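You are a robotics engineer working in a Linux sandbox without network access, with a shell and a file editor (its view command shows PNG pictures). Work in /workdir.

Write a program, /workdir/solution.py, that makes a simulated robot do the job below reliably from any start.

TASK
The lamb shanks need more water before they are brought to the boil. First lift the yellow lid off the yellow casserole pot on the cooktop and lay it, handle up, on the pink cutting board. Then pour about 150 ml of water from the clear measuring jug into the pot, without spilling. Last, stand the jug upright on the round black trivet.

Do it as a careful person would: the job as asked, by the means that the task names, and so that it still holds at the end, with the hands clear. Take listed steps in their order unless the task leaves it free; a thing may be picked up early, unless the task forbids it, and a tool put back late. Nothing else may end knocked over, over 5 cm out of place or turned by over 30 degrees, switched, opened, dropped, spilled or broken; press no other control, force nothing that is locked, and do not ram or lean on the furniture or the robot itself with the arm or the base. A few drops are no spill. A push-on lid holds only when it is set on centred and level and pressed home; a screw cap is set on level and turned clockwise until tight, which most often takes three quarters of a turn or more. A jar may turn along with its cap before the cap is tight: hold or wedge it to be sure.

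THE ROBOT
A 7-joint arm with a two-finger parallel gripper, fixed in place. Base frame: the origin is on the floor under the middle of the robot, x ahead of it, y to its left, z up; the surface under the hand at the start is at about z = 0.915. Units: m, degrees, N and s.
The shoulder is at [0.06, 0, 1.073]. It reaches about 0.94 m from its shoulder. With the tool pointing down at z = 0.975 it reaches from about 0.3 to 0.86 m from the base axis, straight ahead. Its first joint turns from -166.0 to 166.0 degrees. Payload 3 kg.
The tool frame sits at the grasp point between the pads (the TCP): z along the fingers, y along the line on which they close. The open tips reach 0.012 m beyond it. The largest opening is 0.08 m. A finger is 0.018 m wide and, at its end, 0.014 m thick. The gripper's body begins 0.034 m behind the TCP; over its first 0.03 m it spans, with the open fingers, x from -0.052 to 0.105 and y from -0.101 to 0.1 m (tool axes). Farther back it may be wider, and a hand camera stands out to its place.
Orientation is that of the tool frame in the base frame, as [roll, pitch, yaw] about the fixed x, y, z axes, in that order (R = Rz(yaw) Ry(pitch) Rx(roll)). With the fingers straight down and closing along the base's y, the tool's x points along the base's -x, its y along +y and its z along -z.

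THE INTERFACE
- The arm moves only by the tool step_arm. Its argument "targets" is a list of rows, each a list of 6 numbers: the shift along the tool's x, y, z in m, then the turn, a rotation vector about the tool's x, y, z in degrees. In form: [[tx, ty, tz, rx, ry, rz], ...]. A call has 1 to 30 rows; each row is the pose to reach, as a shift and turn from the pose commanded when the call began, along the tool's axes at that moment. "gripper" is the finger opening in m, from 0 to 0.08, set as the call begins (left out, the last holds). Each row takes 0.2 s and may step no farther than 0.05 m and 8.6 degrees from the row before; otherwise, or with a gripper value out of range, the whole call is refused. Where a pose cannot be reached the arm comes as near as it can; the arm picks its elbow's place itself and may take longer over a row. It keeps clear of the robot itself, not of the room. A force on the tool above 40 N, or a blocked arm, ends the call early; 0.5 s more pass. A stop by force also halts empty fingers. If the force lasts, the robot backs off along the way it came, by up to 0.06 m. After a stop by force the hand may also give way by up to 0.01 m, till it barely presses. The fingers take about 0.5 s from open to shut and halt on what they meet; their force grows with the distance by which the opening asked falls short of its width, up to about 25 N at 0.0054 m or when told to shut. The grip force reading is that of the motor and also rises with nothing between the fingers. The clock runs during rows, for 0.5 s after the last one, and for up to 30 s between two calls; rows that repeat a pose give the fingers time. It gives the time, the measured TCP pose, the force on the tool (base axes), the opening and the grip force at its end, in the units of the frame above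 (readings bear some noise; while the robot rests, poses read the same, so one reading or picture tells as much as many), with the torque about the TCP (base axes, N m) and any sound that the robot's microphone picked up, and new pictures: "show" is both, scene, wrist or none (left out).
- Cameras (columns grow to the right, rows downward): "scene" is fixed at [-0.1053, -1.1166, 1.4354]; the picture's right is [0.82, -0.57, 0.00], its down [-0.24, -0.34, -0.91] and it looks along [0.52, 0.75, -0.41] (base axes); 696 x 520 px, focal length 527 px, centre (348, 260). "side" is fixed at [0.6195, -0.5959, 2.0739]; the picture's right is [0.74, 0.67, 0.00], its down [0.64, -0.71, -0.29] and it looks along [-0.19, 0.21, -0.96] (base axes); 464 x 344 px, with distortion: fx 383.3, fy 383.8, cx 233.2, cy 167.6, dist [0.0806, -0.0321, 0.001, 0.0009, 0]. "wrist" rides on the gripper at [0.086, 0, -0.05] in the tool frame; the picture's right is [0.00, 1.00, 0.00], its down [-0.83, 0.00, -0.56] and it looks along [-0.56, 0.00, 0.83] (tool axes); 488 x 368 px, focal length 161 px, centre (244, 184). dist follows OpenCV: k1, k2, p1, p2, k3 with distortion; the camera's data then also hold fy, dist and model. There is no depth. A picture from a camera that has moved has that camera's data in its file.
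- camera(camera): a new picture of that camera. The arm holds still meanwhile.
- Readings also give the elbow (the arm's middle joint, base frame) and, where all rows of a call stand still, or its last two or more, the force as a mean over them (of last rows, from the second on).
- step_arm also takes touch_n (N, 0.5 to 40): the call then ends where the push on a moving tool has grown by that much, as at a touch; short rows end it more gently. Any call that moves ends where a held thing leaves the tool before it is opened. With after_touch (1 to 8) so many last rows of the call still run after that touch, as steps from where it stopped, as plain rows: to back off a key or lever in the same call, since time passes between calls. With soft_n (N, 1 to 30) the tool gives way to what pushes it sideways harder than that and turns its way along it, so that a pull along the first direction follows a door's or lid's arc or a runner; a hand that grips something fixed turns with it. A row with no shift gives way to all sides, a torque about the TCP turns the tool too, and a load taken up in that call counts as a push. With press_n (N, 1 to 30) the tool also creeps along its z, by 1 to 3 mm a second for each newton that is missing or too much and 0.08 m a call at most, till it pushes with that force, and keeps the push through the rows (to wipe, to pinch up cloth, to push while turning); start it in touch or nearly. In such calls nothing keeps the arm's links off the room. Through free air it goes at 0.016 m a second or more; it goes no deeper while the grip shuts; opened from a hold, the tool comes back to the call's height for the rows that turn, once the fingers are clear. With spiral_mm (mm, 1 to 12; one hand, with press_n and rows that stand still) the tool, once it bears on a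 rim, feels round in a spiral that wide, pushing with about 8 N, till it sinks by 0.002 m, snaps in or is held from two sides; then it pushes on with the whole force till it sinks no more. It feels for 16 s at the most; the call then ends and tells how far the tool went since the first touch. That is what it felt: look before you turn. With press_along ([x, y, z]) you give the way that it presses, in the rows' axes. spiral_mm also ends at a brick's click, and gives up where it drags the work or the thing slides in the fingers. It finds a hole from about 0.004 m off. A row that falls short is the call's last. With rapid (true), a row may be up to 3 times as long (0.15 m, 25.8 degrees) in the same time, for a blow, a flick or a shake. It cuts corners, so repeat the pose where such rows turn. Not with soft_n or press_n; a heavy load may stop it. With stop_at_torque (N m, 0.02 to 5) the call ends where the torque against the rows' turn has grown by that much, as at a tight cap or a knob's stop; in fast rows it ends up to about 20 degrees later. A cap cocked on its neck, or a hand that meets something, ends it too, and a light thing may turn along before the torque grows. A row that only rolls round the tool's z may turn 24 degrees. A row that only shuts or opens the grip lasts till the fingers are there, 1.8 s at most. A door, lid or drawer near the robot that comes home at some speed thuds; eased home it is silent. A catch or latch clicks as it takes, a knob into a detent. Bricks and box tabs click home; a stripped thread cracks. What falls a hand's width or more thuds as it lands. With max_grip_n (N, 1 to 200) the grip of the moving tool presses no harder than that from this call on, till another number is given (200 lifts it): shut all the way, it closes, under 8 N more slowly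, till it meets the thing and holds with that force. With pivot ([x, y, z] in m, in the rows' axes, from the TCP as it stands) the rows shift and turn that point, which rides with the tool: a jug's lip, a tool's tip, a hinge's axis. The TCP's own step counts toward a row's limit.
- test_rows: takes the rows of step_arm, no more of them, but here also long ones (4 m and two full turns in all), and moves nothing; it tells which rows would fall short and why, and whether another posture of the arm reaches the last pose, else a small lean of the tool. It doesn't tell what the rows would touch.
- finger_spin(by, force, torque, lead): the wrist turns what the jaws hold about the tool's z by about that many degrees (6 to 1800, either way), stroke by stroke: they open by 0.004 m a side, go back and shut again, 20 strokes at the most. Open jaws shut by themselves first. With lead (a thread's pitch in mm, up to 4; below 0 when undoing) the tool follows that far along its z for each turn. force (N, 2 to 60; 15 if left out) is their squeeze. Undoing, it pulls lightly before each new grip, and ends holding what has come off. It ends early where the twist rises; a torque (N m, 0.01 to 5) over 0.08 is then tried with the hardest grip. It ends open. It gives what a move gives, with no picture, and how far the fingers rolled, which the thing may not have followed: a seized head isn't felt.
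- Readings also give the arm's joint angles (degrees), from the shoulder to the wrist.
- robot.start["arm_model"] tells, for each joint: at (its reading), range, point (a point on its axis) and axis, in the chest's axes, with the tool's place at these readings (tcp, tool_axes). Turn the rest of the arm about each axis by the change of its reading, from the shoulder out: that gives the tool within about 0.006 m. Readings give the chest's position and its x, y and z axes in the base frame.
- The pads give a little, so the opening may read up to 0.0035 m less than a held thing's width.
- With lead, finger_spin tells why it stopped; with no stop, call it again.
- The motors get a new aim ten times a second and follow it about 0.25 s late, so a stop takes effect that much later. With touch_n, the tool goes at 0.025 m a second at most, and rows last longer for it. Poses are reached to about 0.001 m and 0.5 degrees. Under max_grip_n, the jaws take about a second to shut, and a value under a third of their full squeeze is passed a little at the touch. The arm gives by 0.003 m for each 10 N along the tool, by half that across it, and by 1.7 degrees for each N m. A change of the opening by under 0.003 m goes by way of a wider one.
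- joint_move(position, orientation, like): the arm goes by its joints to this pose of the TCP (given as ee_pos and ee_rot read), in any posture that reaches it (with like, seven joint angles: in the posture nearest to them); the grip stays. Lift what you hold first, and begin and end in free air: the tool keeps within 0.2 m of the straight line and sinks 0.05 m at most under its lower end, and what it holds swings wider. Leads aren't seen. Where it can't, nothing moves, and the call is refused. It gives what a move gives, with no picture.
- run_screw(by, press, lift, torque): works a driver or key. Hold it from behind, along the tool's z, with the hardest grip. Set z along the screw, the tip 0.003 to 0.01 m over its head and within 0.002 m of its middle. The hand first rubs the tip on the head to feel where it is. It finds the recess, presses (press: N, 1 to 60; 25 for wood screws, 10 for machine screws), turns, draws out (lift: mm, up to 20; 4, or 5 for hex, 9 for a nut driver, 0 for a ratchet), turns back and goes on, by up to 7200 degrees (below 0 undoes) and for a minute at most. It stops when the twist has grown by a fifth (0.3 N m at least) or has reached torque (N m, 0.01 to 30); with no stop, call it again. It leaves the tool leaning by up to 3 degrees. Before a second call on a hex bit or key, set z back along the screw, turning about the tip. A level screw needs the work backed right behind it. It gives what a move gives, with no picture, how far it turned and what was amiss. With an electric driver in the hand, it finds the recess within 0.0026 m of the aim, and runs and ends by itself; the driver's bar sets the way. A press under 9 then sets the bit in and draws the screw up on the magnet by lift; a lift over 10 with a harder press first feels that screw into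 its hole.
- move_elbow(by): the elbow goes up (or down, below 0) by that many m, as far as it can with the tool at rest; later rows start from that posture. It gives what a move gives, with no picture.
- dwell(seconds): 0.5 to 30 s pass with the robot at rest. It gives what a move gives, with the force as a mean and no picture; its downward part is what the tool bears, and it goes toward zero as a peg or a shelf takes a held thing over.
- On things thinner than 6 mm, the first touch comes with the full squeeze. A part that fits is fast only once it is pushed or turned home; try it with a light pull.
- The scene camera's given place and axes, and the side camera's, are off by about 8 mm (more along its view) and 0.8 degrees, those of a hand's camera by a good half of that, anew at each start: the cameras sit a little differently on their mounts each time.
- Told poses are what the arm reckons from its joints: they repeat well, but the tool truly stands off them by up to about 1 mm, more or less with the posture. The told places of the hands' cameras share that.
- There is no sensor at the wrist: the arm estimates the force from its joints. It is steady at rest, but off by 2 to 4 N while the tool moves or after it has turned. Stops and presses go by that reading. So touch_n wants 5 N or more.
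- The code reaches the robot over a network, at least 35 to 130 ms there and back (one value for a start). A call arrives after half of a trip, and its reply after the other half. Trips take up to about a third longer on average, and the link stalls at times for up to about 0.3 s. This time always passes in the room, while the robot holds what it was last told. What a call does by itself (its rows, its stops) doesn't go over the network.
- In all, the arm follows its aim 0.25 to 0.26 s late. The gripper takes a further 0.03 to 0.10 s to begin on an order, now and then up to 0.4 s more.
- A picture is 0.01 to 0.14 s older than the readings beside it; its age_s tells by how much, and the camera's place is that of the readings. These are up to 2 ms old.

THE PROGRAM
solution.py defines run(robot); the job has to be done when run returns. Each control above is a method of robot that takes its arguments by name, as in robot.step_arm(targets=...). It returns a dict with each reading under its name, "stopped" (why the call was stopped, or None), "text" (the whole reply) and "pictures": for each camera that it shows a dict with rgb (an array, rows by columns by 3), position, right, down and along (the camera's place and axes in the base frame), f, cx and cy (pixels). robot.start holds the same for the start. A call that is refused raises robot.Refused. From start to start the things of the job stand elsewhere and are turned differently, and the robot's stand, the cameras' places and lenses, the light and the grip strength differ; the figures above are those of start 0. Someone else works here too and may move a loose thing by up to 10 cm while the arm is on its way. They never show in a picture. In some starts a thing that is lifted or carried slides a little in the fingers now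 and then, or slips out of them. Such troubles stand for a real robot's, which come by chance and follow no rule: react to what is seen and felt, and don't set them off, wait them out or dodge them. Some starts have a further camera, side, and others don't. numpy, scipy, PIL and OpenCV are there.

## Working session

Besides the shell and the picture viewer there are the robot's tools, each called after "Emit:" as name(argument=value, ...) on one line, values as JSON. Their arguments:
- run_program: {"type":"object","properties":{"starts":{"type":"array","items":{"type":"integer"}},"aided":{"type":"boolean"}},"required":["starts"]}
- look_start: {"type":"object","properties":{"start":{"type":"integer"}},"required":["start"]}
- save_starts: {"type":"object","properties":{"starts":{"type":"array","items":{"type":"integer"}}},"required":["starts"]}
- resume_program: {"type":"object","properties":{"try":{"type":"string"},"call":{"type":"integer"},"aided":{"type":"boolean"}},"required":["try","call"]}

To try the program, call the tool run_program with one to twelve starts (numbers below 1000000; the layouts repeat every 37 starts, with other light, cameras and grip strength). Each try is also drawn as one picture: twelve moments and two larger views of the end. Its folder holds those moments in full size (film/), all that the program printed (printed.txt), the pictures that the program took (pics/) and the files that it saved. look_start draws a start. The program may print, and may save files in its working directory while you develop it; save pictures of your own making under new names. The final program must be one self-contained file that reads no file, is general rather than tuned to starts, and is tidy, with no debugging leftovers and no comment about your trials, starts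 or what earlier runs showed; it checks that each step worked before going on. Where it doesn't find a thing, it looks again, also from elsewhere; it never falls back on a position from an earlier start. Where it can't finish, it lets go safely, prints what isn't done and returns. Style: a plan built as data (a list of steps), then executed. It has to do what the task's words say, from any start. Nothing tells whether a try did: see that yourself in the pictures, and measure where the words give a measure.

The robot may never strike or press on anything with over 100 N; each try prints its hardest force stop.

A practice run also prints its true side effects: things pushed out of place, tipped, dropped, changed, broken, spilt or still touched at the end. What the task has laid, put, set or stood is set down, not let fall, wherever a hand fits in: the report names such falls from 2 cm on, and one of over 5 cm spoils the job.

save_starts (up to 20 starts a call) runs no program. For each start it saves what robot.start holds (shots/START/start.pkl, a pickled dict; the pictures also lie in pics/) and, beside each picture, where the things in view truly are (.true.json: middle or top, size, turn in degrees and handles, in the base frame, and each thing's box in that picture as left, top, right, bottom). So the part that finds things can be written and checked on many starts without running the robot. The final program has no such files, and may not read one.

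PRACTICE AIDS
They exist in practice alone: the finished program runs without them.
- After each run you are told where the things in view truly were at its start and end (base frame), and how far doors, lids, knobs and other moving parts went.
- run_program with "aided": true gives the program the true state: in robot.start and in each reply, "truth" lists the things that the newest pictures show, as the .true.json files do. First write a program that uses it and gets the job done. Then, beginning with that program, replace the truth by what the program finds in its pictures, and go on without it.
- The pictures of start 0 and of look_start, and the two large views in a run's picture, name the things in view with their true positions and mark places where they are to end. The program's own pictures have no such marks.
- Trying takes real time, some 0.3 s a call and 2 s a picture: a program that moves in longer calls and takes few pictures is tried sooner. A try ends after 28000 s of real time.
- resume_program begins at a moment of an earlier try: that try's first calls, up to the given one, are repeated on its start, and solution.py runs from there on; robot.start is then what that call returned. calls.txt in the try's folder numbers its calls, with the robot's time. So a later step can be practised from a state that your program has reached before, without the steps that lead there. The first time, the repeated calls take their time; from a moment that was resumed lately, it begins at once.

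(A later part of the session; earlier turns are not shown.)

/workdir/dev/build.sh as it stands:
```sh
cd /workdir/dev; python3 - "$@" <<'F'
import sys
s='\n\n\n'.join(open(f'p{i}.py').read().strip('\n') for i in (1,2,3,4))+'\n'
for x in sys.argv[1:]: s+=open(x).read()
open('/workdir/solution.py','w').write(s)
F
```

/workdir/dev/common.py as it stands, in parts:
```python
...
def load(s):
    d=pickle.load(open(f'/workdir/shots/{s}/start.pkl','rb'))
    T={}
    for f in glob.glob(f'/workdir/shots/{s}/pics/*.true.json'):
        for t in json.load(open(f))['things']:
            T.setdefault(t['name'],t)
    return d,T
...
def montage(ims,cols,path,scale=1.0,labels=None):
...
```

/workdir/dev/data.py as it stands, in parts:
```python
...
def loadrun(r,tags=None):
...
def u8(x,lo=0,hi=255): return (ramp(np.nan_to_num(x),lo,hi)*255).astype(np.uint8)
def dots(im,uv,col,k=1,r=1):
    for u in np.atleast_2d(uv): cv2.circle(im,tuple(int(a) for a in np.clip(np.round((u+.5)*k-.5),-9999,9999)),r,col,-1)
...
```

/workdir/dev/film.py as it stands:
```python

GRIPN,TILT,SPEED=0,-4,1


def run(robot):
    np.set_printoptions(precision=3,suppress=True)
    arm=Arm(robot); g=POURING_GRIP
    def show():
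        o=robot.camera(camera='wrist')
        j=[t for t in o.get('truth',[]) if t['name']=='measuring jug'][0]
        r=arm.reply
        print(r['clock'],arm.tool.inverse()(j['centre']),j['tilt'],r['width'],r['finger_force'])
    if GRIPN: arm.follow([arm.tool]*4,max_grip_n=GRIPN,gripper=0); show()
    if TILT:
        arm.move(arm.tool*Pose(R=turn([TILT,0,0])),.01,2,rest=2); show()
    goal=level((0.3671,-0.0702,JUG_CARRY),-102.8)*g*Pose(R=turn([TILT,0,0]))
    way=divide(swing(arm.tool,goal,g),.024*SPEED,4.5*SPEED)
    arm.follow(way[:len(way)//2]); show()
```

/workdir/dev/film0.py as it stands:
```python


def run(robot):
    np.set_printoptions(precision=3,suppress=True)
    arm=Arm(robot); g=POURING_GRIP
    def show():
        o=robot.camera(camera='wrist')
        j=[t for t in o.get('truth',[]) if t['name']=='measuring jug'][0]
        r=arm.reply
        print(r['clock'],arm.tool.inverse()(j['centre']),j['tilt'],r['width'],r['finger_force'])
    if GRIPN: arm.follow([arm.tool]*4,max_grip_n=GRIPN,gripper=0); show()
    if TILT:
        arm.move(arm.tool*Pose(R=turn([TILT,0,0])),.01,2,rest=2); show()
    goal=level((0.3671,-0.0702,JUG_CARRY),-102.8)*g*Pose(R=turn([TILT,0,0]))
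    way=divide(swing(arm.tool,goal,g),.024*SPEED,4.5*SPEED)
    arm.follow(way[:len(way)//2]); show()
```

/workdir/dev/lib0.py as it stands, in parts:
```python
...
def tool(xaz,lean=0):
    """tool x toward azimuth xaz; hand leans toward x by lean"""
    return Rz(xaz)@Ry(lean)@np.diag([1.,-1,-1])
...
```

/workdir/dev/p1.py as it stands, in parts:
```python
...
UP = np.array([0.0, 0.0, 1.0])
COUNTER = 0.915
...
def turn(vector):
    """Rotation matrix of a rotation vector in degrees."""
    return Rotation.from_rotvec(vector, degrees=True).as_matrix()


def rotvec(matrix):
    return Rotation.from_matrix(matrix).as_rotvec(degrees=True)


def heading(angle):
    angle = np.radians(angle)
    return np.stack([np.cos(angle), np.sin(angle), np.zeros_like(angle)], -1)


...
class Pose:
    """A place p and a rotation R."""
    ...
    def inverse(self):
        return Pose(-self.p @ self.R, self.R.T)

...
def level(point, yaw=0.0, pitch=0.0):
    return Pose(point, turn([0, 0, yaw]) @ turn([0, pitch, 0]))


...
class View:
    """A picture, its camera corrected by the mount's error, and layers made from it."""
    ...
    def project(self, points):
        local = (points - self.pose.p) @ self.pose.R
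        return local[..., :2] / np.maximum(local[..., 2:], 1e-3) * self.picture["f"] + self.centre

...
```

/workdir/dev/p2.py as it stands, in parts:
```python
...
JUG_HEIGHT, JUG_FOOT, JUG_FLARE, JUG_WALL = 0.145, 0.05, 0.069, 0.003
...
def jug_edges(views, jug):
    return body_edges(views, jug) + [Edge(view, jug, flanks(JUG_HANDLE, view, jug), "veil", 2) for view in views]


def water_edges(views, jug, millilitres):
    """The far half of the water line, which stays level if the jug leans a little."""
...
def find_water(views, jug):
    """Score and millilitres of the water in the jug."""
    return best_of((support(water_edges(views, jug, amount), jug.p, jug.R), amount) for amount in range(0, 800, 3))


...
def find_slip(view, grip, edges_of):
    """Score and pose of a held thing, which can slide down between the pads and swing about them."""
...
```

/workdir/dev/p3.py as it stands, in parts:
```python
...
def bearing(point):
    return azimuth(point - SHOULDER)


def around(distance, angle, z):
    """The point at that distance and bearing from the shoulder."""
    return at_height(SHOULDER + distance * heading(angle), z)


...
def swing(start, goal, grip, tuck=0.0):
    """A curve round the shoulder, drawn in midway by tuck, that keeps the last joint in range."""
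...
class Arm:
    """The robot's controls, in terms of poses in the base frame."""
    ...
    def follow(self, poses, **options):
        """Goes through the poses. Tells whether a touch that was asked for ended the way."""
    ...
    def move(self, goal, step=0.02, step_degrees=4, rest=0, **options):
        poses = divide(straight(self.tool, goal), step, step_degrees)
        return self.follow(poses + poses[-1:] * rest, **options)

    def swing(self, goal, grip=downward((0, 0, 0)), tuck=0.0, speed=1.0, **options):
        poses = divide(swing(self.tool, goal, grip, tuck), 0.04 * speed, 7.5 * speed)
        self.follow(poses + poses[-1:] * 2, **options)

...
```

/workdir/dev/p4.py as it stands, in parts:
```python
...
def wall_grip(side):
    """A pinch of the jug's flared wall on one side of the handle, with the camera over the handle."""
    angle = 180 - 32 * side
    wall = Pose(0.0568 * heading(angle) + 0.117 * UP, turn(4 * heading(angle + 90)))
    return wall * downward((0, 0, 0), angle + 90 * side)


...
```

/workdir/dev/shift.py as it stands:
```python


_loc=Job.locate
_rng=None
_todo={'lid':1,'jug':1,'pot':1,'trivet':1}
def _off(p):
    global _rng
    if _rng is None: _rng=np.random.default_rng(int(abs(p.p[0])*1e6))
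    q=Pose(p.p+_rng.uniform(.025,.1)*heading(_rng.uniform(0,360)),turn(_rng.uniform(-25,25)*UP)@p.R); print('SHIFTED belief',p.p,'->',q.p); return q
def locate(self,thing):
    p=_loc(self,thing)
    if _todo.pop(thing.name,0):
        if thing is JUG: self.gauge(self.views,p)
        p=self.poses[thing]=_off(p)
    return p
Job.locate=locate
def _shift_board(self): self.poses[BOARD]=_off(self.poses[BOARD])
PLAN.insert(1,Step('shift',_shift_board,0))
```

Emit:
resume_program(try="018_start56", call=91, aided=true)

```text
start 56: the program ran to its end; ended at 156 s after 6 calls; force stops 0; side effects: spilled 13 ml or g; water jug is still touched; something was spilt; picture: runs/023_start56/film.png
truly, at the start (base frame, m): casserole lid middle [0.678, -0.159, 1.06], turned -119.0 degrees; pink cutting board middle [0.658, -0.464, 0.922], turned -99.0 degrees; measuring jug middle [0.251, -0.403, 0.987], turned 173.0 degrees; casserole pot middle [0.671, -0.116, 0.97], turned -105.0 degrees; trivet top [0.268, -0.604, 0.933], turned 10.0 degrees; onion wedge middle [0.599, -0.116, 0.969], turned 44.0 degrees; onion wedge middle [0.612, -0.065, 0.97], turned 72.0 degrees; lamb shank middle [0.626, -0.142, 0.952], turned -101.0 degrees
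truly, at the end (base frame, m): casserole lid middle [0.656, -0.463, 0.966], turned 162.0 degrees; pink cutting board middle [0.658, -0.464, 0.922], turned -99.0 degrees; measuring jug middle [0.353, -0.222, 1.014], turned 126.0 degrees; casserole pot middle [0.671, -0.116, 0.97], turned -105.0 degrees; trivet top [0.268, -0.604, 0.933], turned 10.0 degrees; front right burner knob middle [0.274, -0.18, 0.848], turned to 0.0 degrees (shut 0.0, open 190.0); back right burner knob middle [0.274, -0.08, 0.848], turned to 0.0 degrees (shut 0.0, open 190.0); onion wedge middle [0.599, -0.116, 0.969], turned 44.0 degrees; onion wedge middle [0.612, -0.065, 0.97], turned 71.0 degrees; lamb shank middle [0.626, -0.142, 0.952], turned -101.0 degrees; onion wedge middle [0.665, -0.07, 0.981], turned -148.0 degrees; lamb shank middle [0.694, -0.159, 0.952], turned 76.0 degrees; lamb shank middle [0.689, -0.039, 0.956], turned 162.0 degrees; oven dial middle [0.274, 0.13, 0.848], turned to 0.0 degrees (shut 0.0, open 240.0)
truly, parts that move: front right burner knob turns from 0 (shut) to 190 (open) degrees: 0 at the start, 0 to 0 on the way, 0 at the end; back right burner knob turns from 0 (shut) to 190 (open) degrees: 0 at the start, 0 to 0 on the way, 0 at the end; top kitchen unit drawer slides from 0 (shut) to 635 (open) mm: 0 at the start, 0 to 0 on the way, 0 at the end; oven dial turns from 0 (shut) to 240 (open) degrees: 0 at the start, 0 to 0 on the way, 0 at the end
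152.6 [ 0.007 -0.04   0.048] 4 0.0029 39.9
155.4 [ 0.01  -0.04   0.065] 3 0.0029 40.6
```

```bash
cd /workdir/dev; (echo; echo "GRIPN,TILT,SPEED=0,-25,1"; cat film0.py) > film.py; sh build.sh film.py
```

```text
(no output)
```

Emit:
resume_program(try="018_start56", call=91, aided=true)

```text
start 56: the program ran to its end; ended at 158 s after 6 calls; force stops 0; side effects: water jug is still touched; picture: runs/024_start56/film.png
truly, at the start (base frame, m): casserole lid middle [0.678, -0.159, 1.06], turned -119.0 degrees; pink cutting board middle [0.658, -0.464, 0.922], turned -99.0 degrees; measuring jug middle [0.251, -0.403, 0.987], turned 173.0 degrees; casserole pot middle [0.671, -0.116, 0.97], turned -105.0 degrees; trivet top [0.268, -0.604, 0.933], turned 10.0 degrees; onion wedge middle [0.599, -0.116, 0.969], turned 44.0 degrees; onion wedge middle [0.612, -0.065, 0.97], turned 72.0 degrees; lamb shank middle [0.626, -0.142, 0.952], turned -101.0 degrees
truly, at the end (base frame, m): casserole lid middle [0.656, -0.463, 0.966], turned 162.0 degrees; pink cutting board middle [0.658, -0.464, 0.922], turned -99.0 degrees; measuring jug middle [0.351, -0.212, 1.004], turned 126.0 degrees; casserole pot middle [0.671, -0.116, 0.97], turned -105.0 degrees; trivet top [0.268, -0.604, 0.933], turned 10.0 degrees; front right burner knob middle [0.274, -0.18, 0.848], turned to 0.0 degrees (shut 0.0, open 190.0); back right burner knob middle [0.274, -0.08, 0.848], turned to 0.0 degrees (shut 0.0, open 190.0); onion wedge middle [0.599, -0.116, 0.969], turned 44.0 degrees; onion wedge middle [0.612, -0.065, 0.97], turned 71.0 degrees; lamb shank middle [0.626, -0.142, 0.952], turned -101.0 degrees; onion wedge middle [0.665, -0.07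, 0.981], turned -148.0 degrees; lamb shank middle [0.694, -0.159, 0.952], turned 76.0 degrees; lamb shank middle [0.689, -0.039, 0.956], turned 162.0 degrees; oven dial middle [0.274, 0.13, 0.848], turned to 0.0 degrees (shut 0.0, open 240.0)
truly, parts that move: front right burner knob turns from 0 (shut) to 190 (open) degrees: 0 at the start, 0 to 0 on the way, 0 at the end; back right burner knob turns from 0 (shut) to 190 (open) degrees: 0 at the start, 0 to 0 on the way, 0 at the end; top kitchen unit drawer slides from 0 (shut) to 635 (open) mm: 0 at the start, 0 to 0 on the way, 0 at the end; oven dial turns from 0 (shut) to 240 (open) degrees: 0 at the start, 0 to 0 on the way, 0 at the end
154.6 [ 0.007 -0.04   0.048] 25 0.0029 39.9
158.4 [ 0.014 -0.04   0.066] 8 0.0029 40.6
```

```bash
cd /workdir/dev
for d in ../runs/01[4-8]_*; do echo -n "$(basename $d):$(grep 'lay_lid.convey' $d/printed.txt | sed -E 's/.* w (\S+) .*/\1/' | sed -n '1p;$p' | tr '\n' '/') "; done; echo; for r in 014_start2 015_start21 015_start26 016_start30 017_start41; do echo $r; grep -E "pick_up_jug.take" ../runs/$r/printed.txt | grep -E " w 0.00" | sed -E 's/# ([0-9]+) \S+ t (\S+) (\[[^]]*\]).*/\1 \3/' | tr '\n' ' '; echo; done; grep -A3 "^# 62" ../runs/014_start2/printed.txt | cut -c1-120
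```

```text
014_start0:0.022/0.022/ 014_start2:0.0218/0.0218/ 014_start24:0.0218/0.022/ 015_start1:0.0218/0.0218/ 015_start14:0.0221/0.0221/ 015_start16:0.0219/0.0219/ 015_start18:0.022/0.022/ 015_start21:0.022/0.022/ 015_start26:0.0218/0.0218/ 015_start30:0.022/0.0218/ 015_start7:0.0218/0.0218/ 016_start16:0.0219/0.0219/ 016_start21:0.022/0.022/ 016_start30:0.0218/0.0218/ 016_start7:0.0218/0.0218/ 017_start40:0.0218/0.0218/ 017_start41:0.0218/0.0218/ 017_start42:0.022/0.022/ 017_start43:0.022/0.022/ 017_start45:0.0221/0.0221/ 017_start46:0.022/0.022/ 017_start47:0.022/0.022/ 017_start48:0.0218/0.0218/ 017_start49:0.0218/0.0218/ 017_start50:0.0218/0.0218/ 017_start52:0.0219/0.0219/ 017_start54:0.022/0.022/ 018_start43:0.022/0.022/ 018_start50:0.022/0.022/ 018_start54:0.022/0.022/ 018_start56:0.022/0.022/ 018_start57:0.0219/0.0219/ 018_start59:0.0219/0.0219/ 
014_start2
61 [0.3992, 0.0615, 1.0356] 62 [0.3995, 0.0608, 1.083] 76 [0.474, 0.2111, 1.0345] 77 [0.4741, 0.2118, 1.083] 
015_start21
65 [0.5198, -0.4721, 1.0353] 66 [0.5197, -0.4712, 1.0837] 
015_start26
66 [0.2649, -0.4218, 1.035] 67 [0.2651, -0.4213, 1.0829] 89 [0.2672, -0.4261, 1.0352] 90 [0.267, -0.4266, 1.0828] 135 [0.2236, -0.7617, 1.0535] 136 [0.2226, -0.7561, 1.1013] 
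016_start30
82 [0.3611, 0.4005, 1.0334] 83 [0.3612, 0.4011, 1.0797] 103 [0.3088, 0.558, 1.0332] 104 [0.3094, 0.5587, 1.0814] 124 [0.3116, 0.5564, 1.0336] 125 [0.3108, 0.5565, 1.0817] 144 [0.3125, 0.5576, 1.0338] 145 [0.3133, 0.5588, 1.0811] 173 [0.3094, 0.5574, 1.0338] 174 [0.3098, 0.5567, 1.0813] 192 [0.3077, 0.5586, 1.0334] 193 [0.3078, 0.5594, 1.0806] 
017_start41
65 [0.3278, -0.3733, 1.0323] 66 [0.3269, -0.3737, 1.08] 83 [0.3251, -0.374, 1.0324] 84 [0.326, -0.3725, 1.0805] 
# 62 pick_up_jug.take t 111.0 [0.3995, 0.0608, 1.083] [176.3, -0.1, -147.6] F [0.7, -0.6, -5.5] w 0.0032 28.1 q [-3, -37
@ 63 pick_up_jug.check_grip find_slip 0.3329 [0.3693 0.108  0.9677] y90.4 t0.3 SLIP -4 0 0.3s
# 64 pour.convey t 117.4 [0.472, 0.2327, 1.083] [176.0, 0.1, -31.3] F [4.0, -2.3, -0.9] w 0.0 20.1 q [22, -11, 8, 129, 0
Could not pour the water into the pot: stopped in row 28: the held thing left the tool; the commanded pose is now the me
```

```bash
cd /workdir/dev; cat > film0.py <<'F'


def run(robot):
    np.set_printoptions(precision=0,suppress=True)
    arm=Arm(robot)
    def show():
        o=robot.camera(camera='wrist')
        j=[t for t in o.get('truth',[]) if t['name']=='measuring jug'][0]
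        r=arm.reply; c=arm.tool.inverse()(j['centre'])
        print(1000*c,j['tilt'],r['width']); return c
    side=1 if show()[1]<0 else -1
    g=wall_grip(side); jug=arm.tool*g.inverse(); jug=level(jug.p,jug.yaw)
    def hang(a):
        e=JUG_FOOT*heading(-32*side)
        return Pose(e,turn(a*heading(90-32*side)))*Pose(-e)
    try:
        if HANG: arm.follow([jug*hang(HANG*t)*g+.008*t*UP for t in np.linspace(.1,1,10)]); show()
        g=hang(HANG)*g
        arm.move(jug*g+LIFT*UP,.006,rest=2); show()
        goal=level(around(.38,bearing(jug.p)+40,COUNTER+LIFT),jug.yaw+40)*g
        arm.swing(goal,g,0,.6); show()
    except Trouble as t:
        print(t); robot.dwell(seconds=1.5); show()
F
(echo; echo "HANG,LIFT=27,.04"; cat film0.py) > film.py; sh build.sh film.py
```

```text
(no output)
```

Emit:
resume_program(try="014_start2", call=61, aided=true)

```text
start 2: the program ran to its end; ended at 118 s after 10 calls; force stops 0; side effects: none; picture: runs/025_start2/film.png
truly, at the start (base frame, m): casserole lid middle [0.778, 0.341, 1.06], turned -119.0 degrees; pink cutting board middle [0.891, -0.011, 0.922], turned 9.0 degrees; measuring jug middle [0.37, 0.095, 0.987], turned -90.0 degrees; casserole pot middle [0.771, 0.384, 0.97], turned -105.0 degrees; trivet top [0.369, -0.133, 0.933], turned -5.0 degrees; mushroom gills middle [0.638, -0.297, 0.958], turned -70.0 degrees; mushroom gills middle [0.634, -0.31, 0.958], turned -70.0 degrees; mushroom gills middle [0.655, -0.288, 0.958], turned -70.0 degrees; mushroom stem middle [0.665, -0.315, 0.969], turned -70.0 degrees; mushroom gills middle [0.64, -0.33, 0.958], turned -70.0 degrees; mushroom gills middle [0.674, -0.284, 0.958], turned -70.0 degrees; trivet middle [0.369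, -0.133, 0.924], turned -5.0 degrees; mushroom gills middle [0.65, -0.344, 0.958], turned -70.0 degrees; mushroom gills middle [0.685, -0.291, 0.958], turned -70.0 degrees; portobello mushroom middle [0.665, -0.315, 0.951], turned -70.0 degrees; mushroom gills middle [0.663, -0.346, 0.958], turned -70.0 degrees
truly, at the end (base frame, m): casserole lid middle [0.879, -0.018, 0.966], turned 130.0 degrees; pink cutting board middle [0.891, -0.011, 0.922], turned 9.0 degrees; measuring jug middle [0.361, 0.134, 0.987], turned -86.0 degrees; casserole pot middle [0.771, 0.384, 0.97], turned -105.0 degrees; trivet top [0.369, -0.133, 0.933], turned -5.0 degrees; front right burner knob middle [0.374, 0.32, 0.848], turned to 0.0 degrees (shut 0.0, open 190.0); back right burner knob middle [0.374, 0.42, 0.848], turned to 0.0 degrees (shut 0.0, open 190.0); trivet middle [0.369, -0.133, 0.924], turned -5.0 degrees; onion wedge middle [0.699, 0.384, 0.969], turned 44.0 degrees
truly, parts that move: front right burner knob turns from 0 (shut) to 190 (open) degrees: 0 at the start, 0 to 0 on the way, 0 at the end; back right burner knob turns from 0 (shut) to 190 (open) degrees: 0 at the start, 0 to 0 on the way, 0 at the end; top kitchen unit drawer slides from 0 (shut) to 635 (open) mm: 0 at the start, 0 to 0 on the way, 0 at the end
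[ 6. 40. 50.] 0 0.0032
[ 6. 40. 51.] 27 0.0032
[ 6. 40. 51.] 27 0.0032
stopped in row 8: the held thing left the tool; the commanded pose is now the measured one
[ 73. -51. 155.] 0 0.0
```

Emit:
resume_program(try="015_start26", call=66, aided=true)

```text
start 26: the program ran to its end; ended at 126 s after 9 calls; force stops 0; side effects: water jug is still touched; picture: runs/026_start26/film.png
truly, at the start (base frame, m): casserole lid middle [0.678, -0.159, 1.06], turned -119.0 degrees; pink cutting board middle [0.554, -0.462, 0.922], turned -168.0 degrees; measuring jug middle [0.284, -0.379, 0.987], turned -156.0 degrees; casserole pot middle [0.671, -0.117, 0.97], turned -105.0 degrees; trivet top [0.246, -0.815, 0.933], turned -100.0 degrees
truly, at the end (base frame, m): casserole lid middle [0.552, -0.464, 0.966], turned 83.0 degrees; pink cutting board middle [0.554, -0.462, 0.922], turned -168.0 degrees; measuring jug middle [0.411, -0.095, 1.035], turned -121.0 degrees; casserole pot middle [0.671, -0.117, 0.97], turned -105.0 degrees; trivet top [0.246, -0.815, 0.933], turned -100.0 degrees; onion wedge middle [0.665, -0.07, 0.981], turned -148.0 degrees; back right burner knob middle [0.274, -0.08, 0.848], turned to 0.0 degrees (shut 0.0, open 190.0); lamb shank middle [0.694, -0.159, 0.952], turned 76.0 degrees; lamb shank middle [0.689, -0.04, 0.956], turned 162.0 degrees; oven dial middle [0.274, 0.13, 0.848], turned to 0.0 degrees (shut 0.0, open 240.0)
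truly, parts that move: front right burner knob turns from 0 (shut) to 190 (open) degrees: 0 at the start, 0 to 0 on the way, 0 at the end; back right burner knob turns from 0 (shut) to 190 (open) degrees: 0 at the start, 0 to 0 on the way, 0 at the end; top kitchen unit drawer slides from 0 (shut) to 635 (open) mm: 0 at the start, 0 to 0 on the way, 0 at the end; second kitchen unit drawer slides from 0 (shut) to 635 (open) mm: 0 at the start, 0 to 0 on the way, 0 at the end; oven dial turns from 0 (shut) to 240 (open) degrees: 0 at the start, 0 to 0 on the way, 0 at the end
[ 8. 40. 50.] 0 0.0029
[ 8. 41. 63.] 27 0.0029
[ 8. 41. 63.] 27 0.0029
[ 8. 40. 62.] 27 0.0029
```

Emit:
resume_program(try="015_start21", call=65, aided=true)

```text
start 21: the program ran to its end; ended at 118 s after 8 calls; force stops 0; side effects: none; picture: runs/027_start21/film.png
truly, at the start (base frame, m): casserole lid middle [0.678, -0.159, 1.06], turned -119.0 degrees; pink cutting board middle [0.716, -0.516, 0.922], turned -73.0 degrees; measuring jug middle [0.479, -0.492, 0.987], turned 68.0 degrees; casserole pot middle [0.671, -0.117, 0.97], turned -105.0 degrees; trivet top [0.281, -0.796, 0.933], turned 160.0 degrees
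truly, at the end (base frame, m): casserole lid middle [0.719, -0.516, 0.966], turned 156.0 degrees; pink cutting board middle [0.716, -0.516, 0.922], turned -73.0 degrees; measuring jug middle [0.493, -0.48, 0.987], turned 70.0 degrees; casserole pot middle [0.671, -0.117, 0.97], turned -105.0 degrees; trivet top [0.281, -0.796, 0.933], turned 160.0 degrees; mushroom gills middle [0.555, -0.788, 0.958], turned -70.0 degrees; mushroom gills middle [0.574, -0.784, 0.958], turned -70.0 degrees; mushroom gills middle [0.538, -0.797, 0.958], turned -70.0 degrees; mushroom gills middle [0.585, -0.791, 0.958], turned -70.0 degrees; mushroom gills middle [0.534, -0.81, 0.958], turned -70.0 degrees; mushroom stem middle [0.565, -0.815, 0.969], turned -70.0 degrees; portobello mushroom middle [0.565, -0.815, 0.951], turned -70.0 degrees; mushroom gills middle [0.594, -0.811, 0.958], turned -70.0 degrees; mushroom gills middle [0.54, -0.831, 0.958], turned -70.0 degrees; mushroom gills middle [0.595, -0.827, 0.958], turned -70.0 degrees; mushroom gills middle [0.55, -0.844, 0.958], turned -70.0 degrees
truly, parts that move: front right burner knob turns from 0 (shut) to 190 (open) degrees: 0 at the start, 0 to 0 on the way, 0 at the end; back right burner knob turns from 0 (shut) to 190 (open) degrees: 0 at the start, 0 to 0 on the way, 0 at the end
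[  7. -40.  50.] 0 0.0029
[  7. -41.  51.] 27 0.0029
stopped in row 8: the held thing left the tool; the commanded pose is now the measured one
[  9. -13. 129.] 0 0.0
```

Emit:
resume_program(try="018_start56", call=89, aided=true)

```text
start 56: the program ran to its end; ended at 157 s after 9 calls; force stops 0; side effects: water jug is still touched; picture: runs/028_start56/film.png
truly, at the start (base frame, m): casserole lid middle [0.678, -0.159, 1.06], turned -119.0 degrees; pink cutting board middle [0.658, -0.464, 0.922], turned -99.0 degrees; measuring jug middle [0.251, -0.403, 0.987], turned 173.0 degrees; casserole pot middle [0.671, -0.116, 0.97], turned -105.0 degrees; trivet top [0.268, -0.604, 0.933], turned 10.0 degrees; onion wedge middle [0.599, -0.116, 0.969], turned 44.0 degrees; onion wedge middle [0.612, -0.065, 0.97], turned 72.0 degrees; lamb shank middle [0.626, -0.142, 0.952], turned -101.0 degrees
truly, at the end (base frame, m): casserole lid middle [0.656, -0.463, 0.966], turned 162.0 degrees; pink cutting board middle [0.658, -0.464, 0.922], turned -99.0 degrees; measuring jug middle [0.424, -0.156, 1.018], turned -143.0 degrees; casserole pot middle [0.671, -0.116, 0.97], turned -105.0 degrees; trivet top [0.268, -0.604, 0.933], turned 10.0 degrees; onion wedge middle [0.599, -0.116, 0.969], turned 44.0 degrees; onion wedge middle [0.612, -0.065, 0.97], turned 71.0 degrees; lamb shank middle [0.626, -0.142, 0.952], turned -101.0 degrees; onion wedge middle [0.665, -0.07, 0.981], turned -148.0 degrees; front right burner knob middle [0.274, -0.18, 0.848], turned to 0.0 degrees (shut 0.0, open 190.0); back right burner knob middle [0.274, -0.08, 0.848], turned to 0.0 degrees (shut 0.0, open 190.0); lamb shank middle [0.694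, -0.159, 0.952], turned 76.0 degrees; lamb shank middle [0.689, -0.039, 0.956], turned 162.0 degrees; oven dial middle [0.274, 0.13, 0.848], turned to 0.0 degrees (shut 0.0, open 240.0)
truly, parts that move: front right burner knob turns from 0 (shut) to 190 (open) degrees: 0 at the start, 0 to 0 on the way, 0 at the end; back right burner knob turns from 0 (shut) to 190 (open) degrees: 0 at the start, 0 to 0 on the way, 0 at the end; top kitchen unit drawer slides from 0 (shut) to 635 (open) mm: 0 at the start, 0 to 0 on the way, 0 at the end; oven dial turns from 0 (shut) to 240 (open) degrees: 0 at the start, 0 to 0 on the way, 0 at the end
[  7. -41.  48.] 0 0.0029
[  7. -40.  49.] 27 0.0029
[  8. -41.  80.] 27 0.0027
[  8. -40.  81.] 27 0.0027
```

Emit:
resume_program(try="016_start30", call=103, aided=true)

```text
start 30: the program ran to its end; ended at 194 s after 9 calls; force stops 0; side effects: water jug is still touched; picture: runs/029_start30/film.png
truly, at the start (base frame, m): casserole lid middle [0.45, 0.721, 1.06], turned -74.0 degrees; pink cutting board middle [0.74, 0.403, 0.922], turned -160.0 degrees; measuring jug middle [0.333, 0.366, 0.987], turned 91.0 degrees; casserole pot middle [0.415, 0.746, 0.97], turned -60.0 degrees; trivet top [0.557, 0.038, 0.933], turned 131.0 degrees
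truly, at the end (base frame, m): casserole lid middle [0.713, 0.416, 0.966], turned -121.0 degrees; pink cutting board middle [0.74, 0.403, 0.922], turned -160.0 degrees; measuring jug middle [-0.035, 0.352, 1.021], turned 156.0 degrees; casserole pot middle [0.415, 0.746, 0.97], turned -60.0 degrees; trivet top [0.557, 0.038, 0.933], turned 131.0 degrees; back right burner knob middle [0.109, 0.49, 0.848], turned to 0.0 degrees (shut 0.0, open 190.0); front right burner knob middle [0.179, 0.42, 0.848], turned to 0.0 degrees (shut 0.0, open 190.0); oven dial middle [-0.04, 0.639, 0.848], turned to 0.0 degrees (shut 0.0, open 240.0)
truly, parts that move: front right burner knob turns from 0 (shut) to 190 (open) degrees: 0 at the start, 0 to 0 on the way, 0 at the end; back right burner knob turns from 0 (shut) to 190 (open) degrees: 0 at the start, 0 to 0 on the way, 0 at the end; top kitchen unit drawer slides from 0 (shut) to 635 (open) mm: 0 at the start, 0 to 0 on the way, 0 at the end; oven dial turns from 0 (shut) to 240 (open) degrees: 0 at the start, 0 to 0 on the way, 0 at the end
[  6. -40.  48.] 1 0.0029
[  6. -40.  48.] 27 0.0029
[  7. -41.  74.] 27 0.0028
[  7. -40.  78.] 27 0.0028
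```

Emit:
resume_program(try="016_start30", call=124, aided=true)

```text
start 30: the program ran to its end; ended at 236 s after 9 calls; force stops 0; side effects: water jug is still touched; picture: runs/030_start30/film.png
truly, at the start (base frame, m): casserole lid middle [0.45, 0.721, 1.06], turned -74.0 degrees; pink cutting board middle [0.74, 0.403, 0.922], turned -160.0 degrees; measuring jug middle [0.333, 0.366, 0.987], turned 91.0 degrees; casserole pot middle [0.415, 0.746, 0.97], turned -60.0 degrees; trivet top [0.557, 0.038, 0.933], turned 131.0 degrees
truly, at the end (base frame, m): casserole lid middle [0.713, 0.416, 0.966], turned -121.0 degrees; pink cutting board middle [0.74, 0.403, 0.922], turned -160.0 degrees; measuring jug middle [-0.026, 0.341, 1.053], turned 156.0 degrees; casserole pot middle [0.415, 0.746, 0.97], turned -60.0 degrees; trivet top [0.557, 0.038, 0.933], turned 131.0 degrees; back right burner knob middle [0.109, 0.49, 0.848], turned to 0.0 degrees (shut 0.0, open 190.0); front right burner knob middle [0.179, 0.42, 0.848], turned to 0.0 degrees (shut 0.0, open 190.0); oven dial middle [-0.04, 0.639, 0.848], turned to 0.0 degrees (shut 0.0, open 240.0)
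truly, parts that move: front right burner knob turns from 0 (shut) to 190 (open) degrees: 0 at the start, 0 to 0 on the way, 0 at the end; back right burner knob turns from 0 (shut) to 190 (open) degrees: 0 at the start, 0 to 0 on the way, 0 at the end; oven dial turns from 0 (shut) to 240 (open) degrees: 0 at the start, 0 to 0 on the way, 0 at the end; top kitchen unit drawer slides from 0 (shut) to 635 (open) mm: 0 at the start, 0 to 0 on the way, 0 at the end
[  6. -40.  41.] 1 0.0031
[  6. -39.  42.] 27 0.003
[  6. -40.  42.] 27 0.003
[  6. -40.  42.] 27 0.003
```

Emit:
resume_program(try="017_start41", call=65, aided=true)

```text
start 41: the program ran to its end; ended at 118 s after 9 calls; force stops 0; side effects: water jug is still touched; picture: runs/031_start41/film.png
truly, at the start (base frame, m): casserole lid middle [0.728, -0.159, 1.06], turned -119.0 degrees; pink cutting board middle [0.696, -0.45, 0.922], turned 76.0 degrees; measuring jug middle [0.349, -0.412, 0.987], turned 160.0 degrees; casserole pot middle [0.721, -0.116, 0.97], turned -105.0 degrees; trivet top [0.305, -0.647, 0.933], turned 143.0 degrees
truly, at the end (base frame, m): casserole lid middle [0.697, -0.452, 0.966], turned 176.0 degrees; pink cutting board middle [0.696, -0.45, 0.922], turned 76.0 degrees; measuring jug middle [0.45, -0.105, 1.039], turned -155.0 degrees; casserole pot middle [0.721, -0.116, 0.97], turned -105.0 degrees; trivet top [0.305, -0.647, 0.933], turned 143.0 degrees; onion wedge middle [0.649, -0.116, 0.969], turned 44.0 degrees; onion wedge middle [0.662, -0.065, 0.97], turned 71.0 degrees; lamb shank middle [0.676, -0.142, 0.952], turned -101.0 degrees; onion wedge middle [0.715, -0.07, 0.981], turned -148.0 degrees; lamb shank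 middle [0.739, -0.039, 0.956], turned 162.0 degrees
truly, parts that move: front right burner knob turns from 0 (shut) to 190 (open) degrees: 0 at the start, 0 to 0 on the way, 0 at the end; back right burner knob turns from 0 (shut) to 190 (open) degrees: 0 at the start, 0 to 0 on the way, 0 at the end; top kitchen unit drawer slides from 0 (shut) to 635 (open) mm: 0 at the start, 0 to 0 on the way, 0 at the end; oven dial turns from 0 (shut) to 240 (open) degrees: 0 at the start, 0 to 0 on the way, 0 at the end
[  6. -40.  47.] 0 0.0031
[  7. -41.  57.] 27 0.0027
[  8. -40.  57.] 27 0.0027
[  7. -40.  56.] 27 0.0027
```

```bash
cd /workdir/dev; cat > t23.py <<'F'
from data import *
import json
ims=[];lab=[]
for r,par,side in (('026_start26','015_start26',-1),('028_start56','018_start56',1),('029_start30','016_start30',1),('030_start30','016_start30',1),('031_start41','017_start41',1)):
    v0=loadrun(par,('pick_up_jug.check_grip',))[0]; mount=np.load(f'/tmp/mount_{par}.npy'); cast=(v0.picture['rgb']/np.maximum(v0.rgb,1e-3))[200,100]
    cam=lambda p:Pose(p['position'],np.column_stack([p[k] for k in ('right','down','along')]))
    rel=cam(v0.picture).inverse()*v0.tool
    for f in sorted(glob.glob(f'/workdir/runs/{r}/pics/*wrist.png'))[-3:]:
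        p=json.load(open(f[:-3]+'json')); p['rgb']=cv2.imread(f)[...,::-1]
        v=View(p,mount,cast,cam(p)*rel,.003); g=wall_grip(side)
        E=lambda vs,j: jug_edges(vs,j)+2*water_edges(vs,j,297)
        s,j=find_slip(v,g,E); sl=g.inverse()*j.inverse()*v.tool
        t='%s %.2f %.0f %.0f'%(r[:3],s,-1000*sl.p[2],rotvec(sl.R)[1]); print(t,find_water([v],j))
        im=u8(v.rgb,0,170).copy()
        for e in E([v],j): dots(im,v.project(j(e.points))[::3],(255,0,0),r=0)
        ims.append(im[60:320,:] if side<0 else im[60:320,:]); lab.append(t)
montage(ims,4,'/tmp/a.png',1,lab)
F
python3 t23.py
```

```text
026 0.44 10 0 (np.float32(0.32703277), 291)
026 0.53 14 -0 (np.float32(0.41653848), 291)
026 0.41 14 0 (np.float32(0.1789214), 303)
028 0.44 -0 -0 (np.float32(0.3452634), 288)
028 0.44 34 0 (np.float32(0.17469463), 321)
028 0.39 34 0 (np.float32(0.14219192), 282)
029 0.58 0 0 (np.float32(0.46265835), 288)
029 0.41 26 0 (np.float32(0.2017645), 396)
029 0.34 28 2 (np.float32(0.32613543), 279)
030 0.50 -4 2 (np.float32(0.43578273), 291)
030 0.48 -6 -0 (np.float32(0.43648994), 294)
030 0.25 -4 6 (np.float32(0.35597536), 291)
031 0.53 8 -0 (np.float32(0.37269536), 309)
031 0.53 8 -0 (np.float32(0.4166255), 291)
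031 0.37 8 -2 (np.float32(0.19498584), 303)
```

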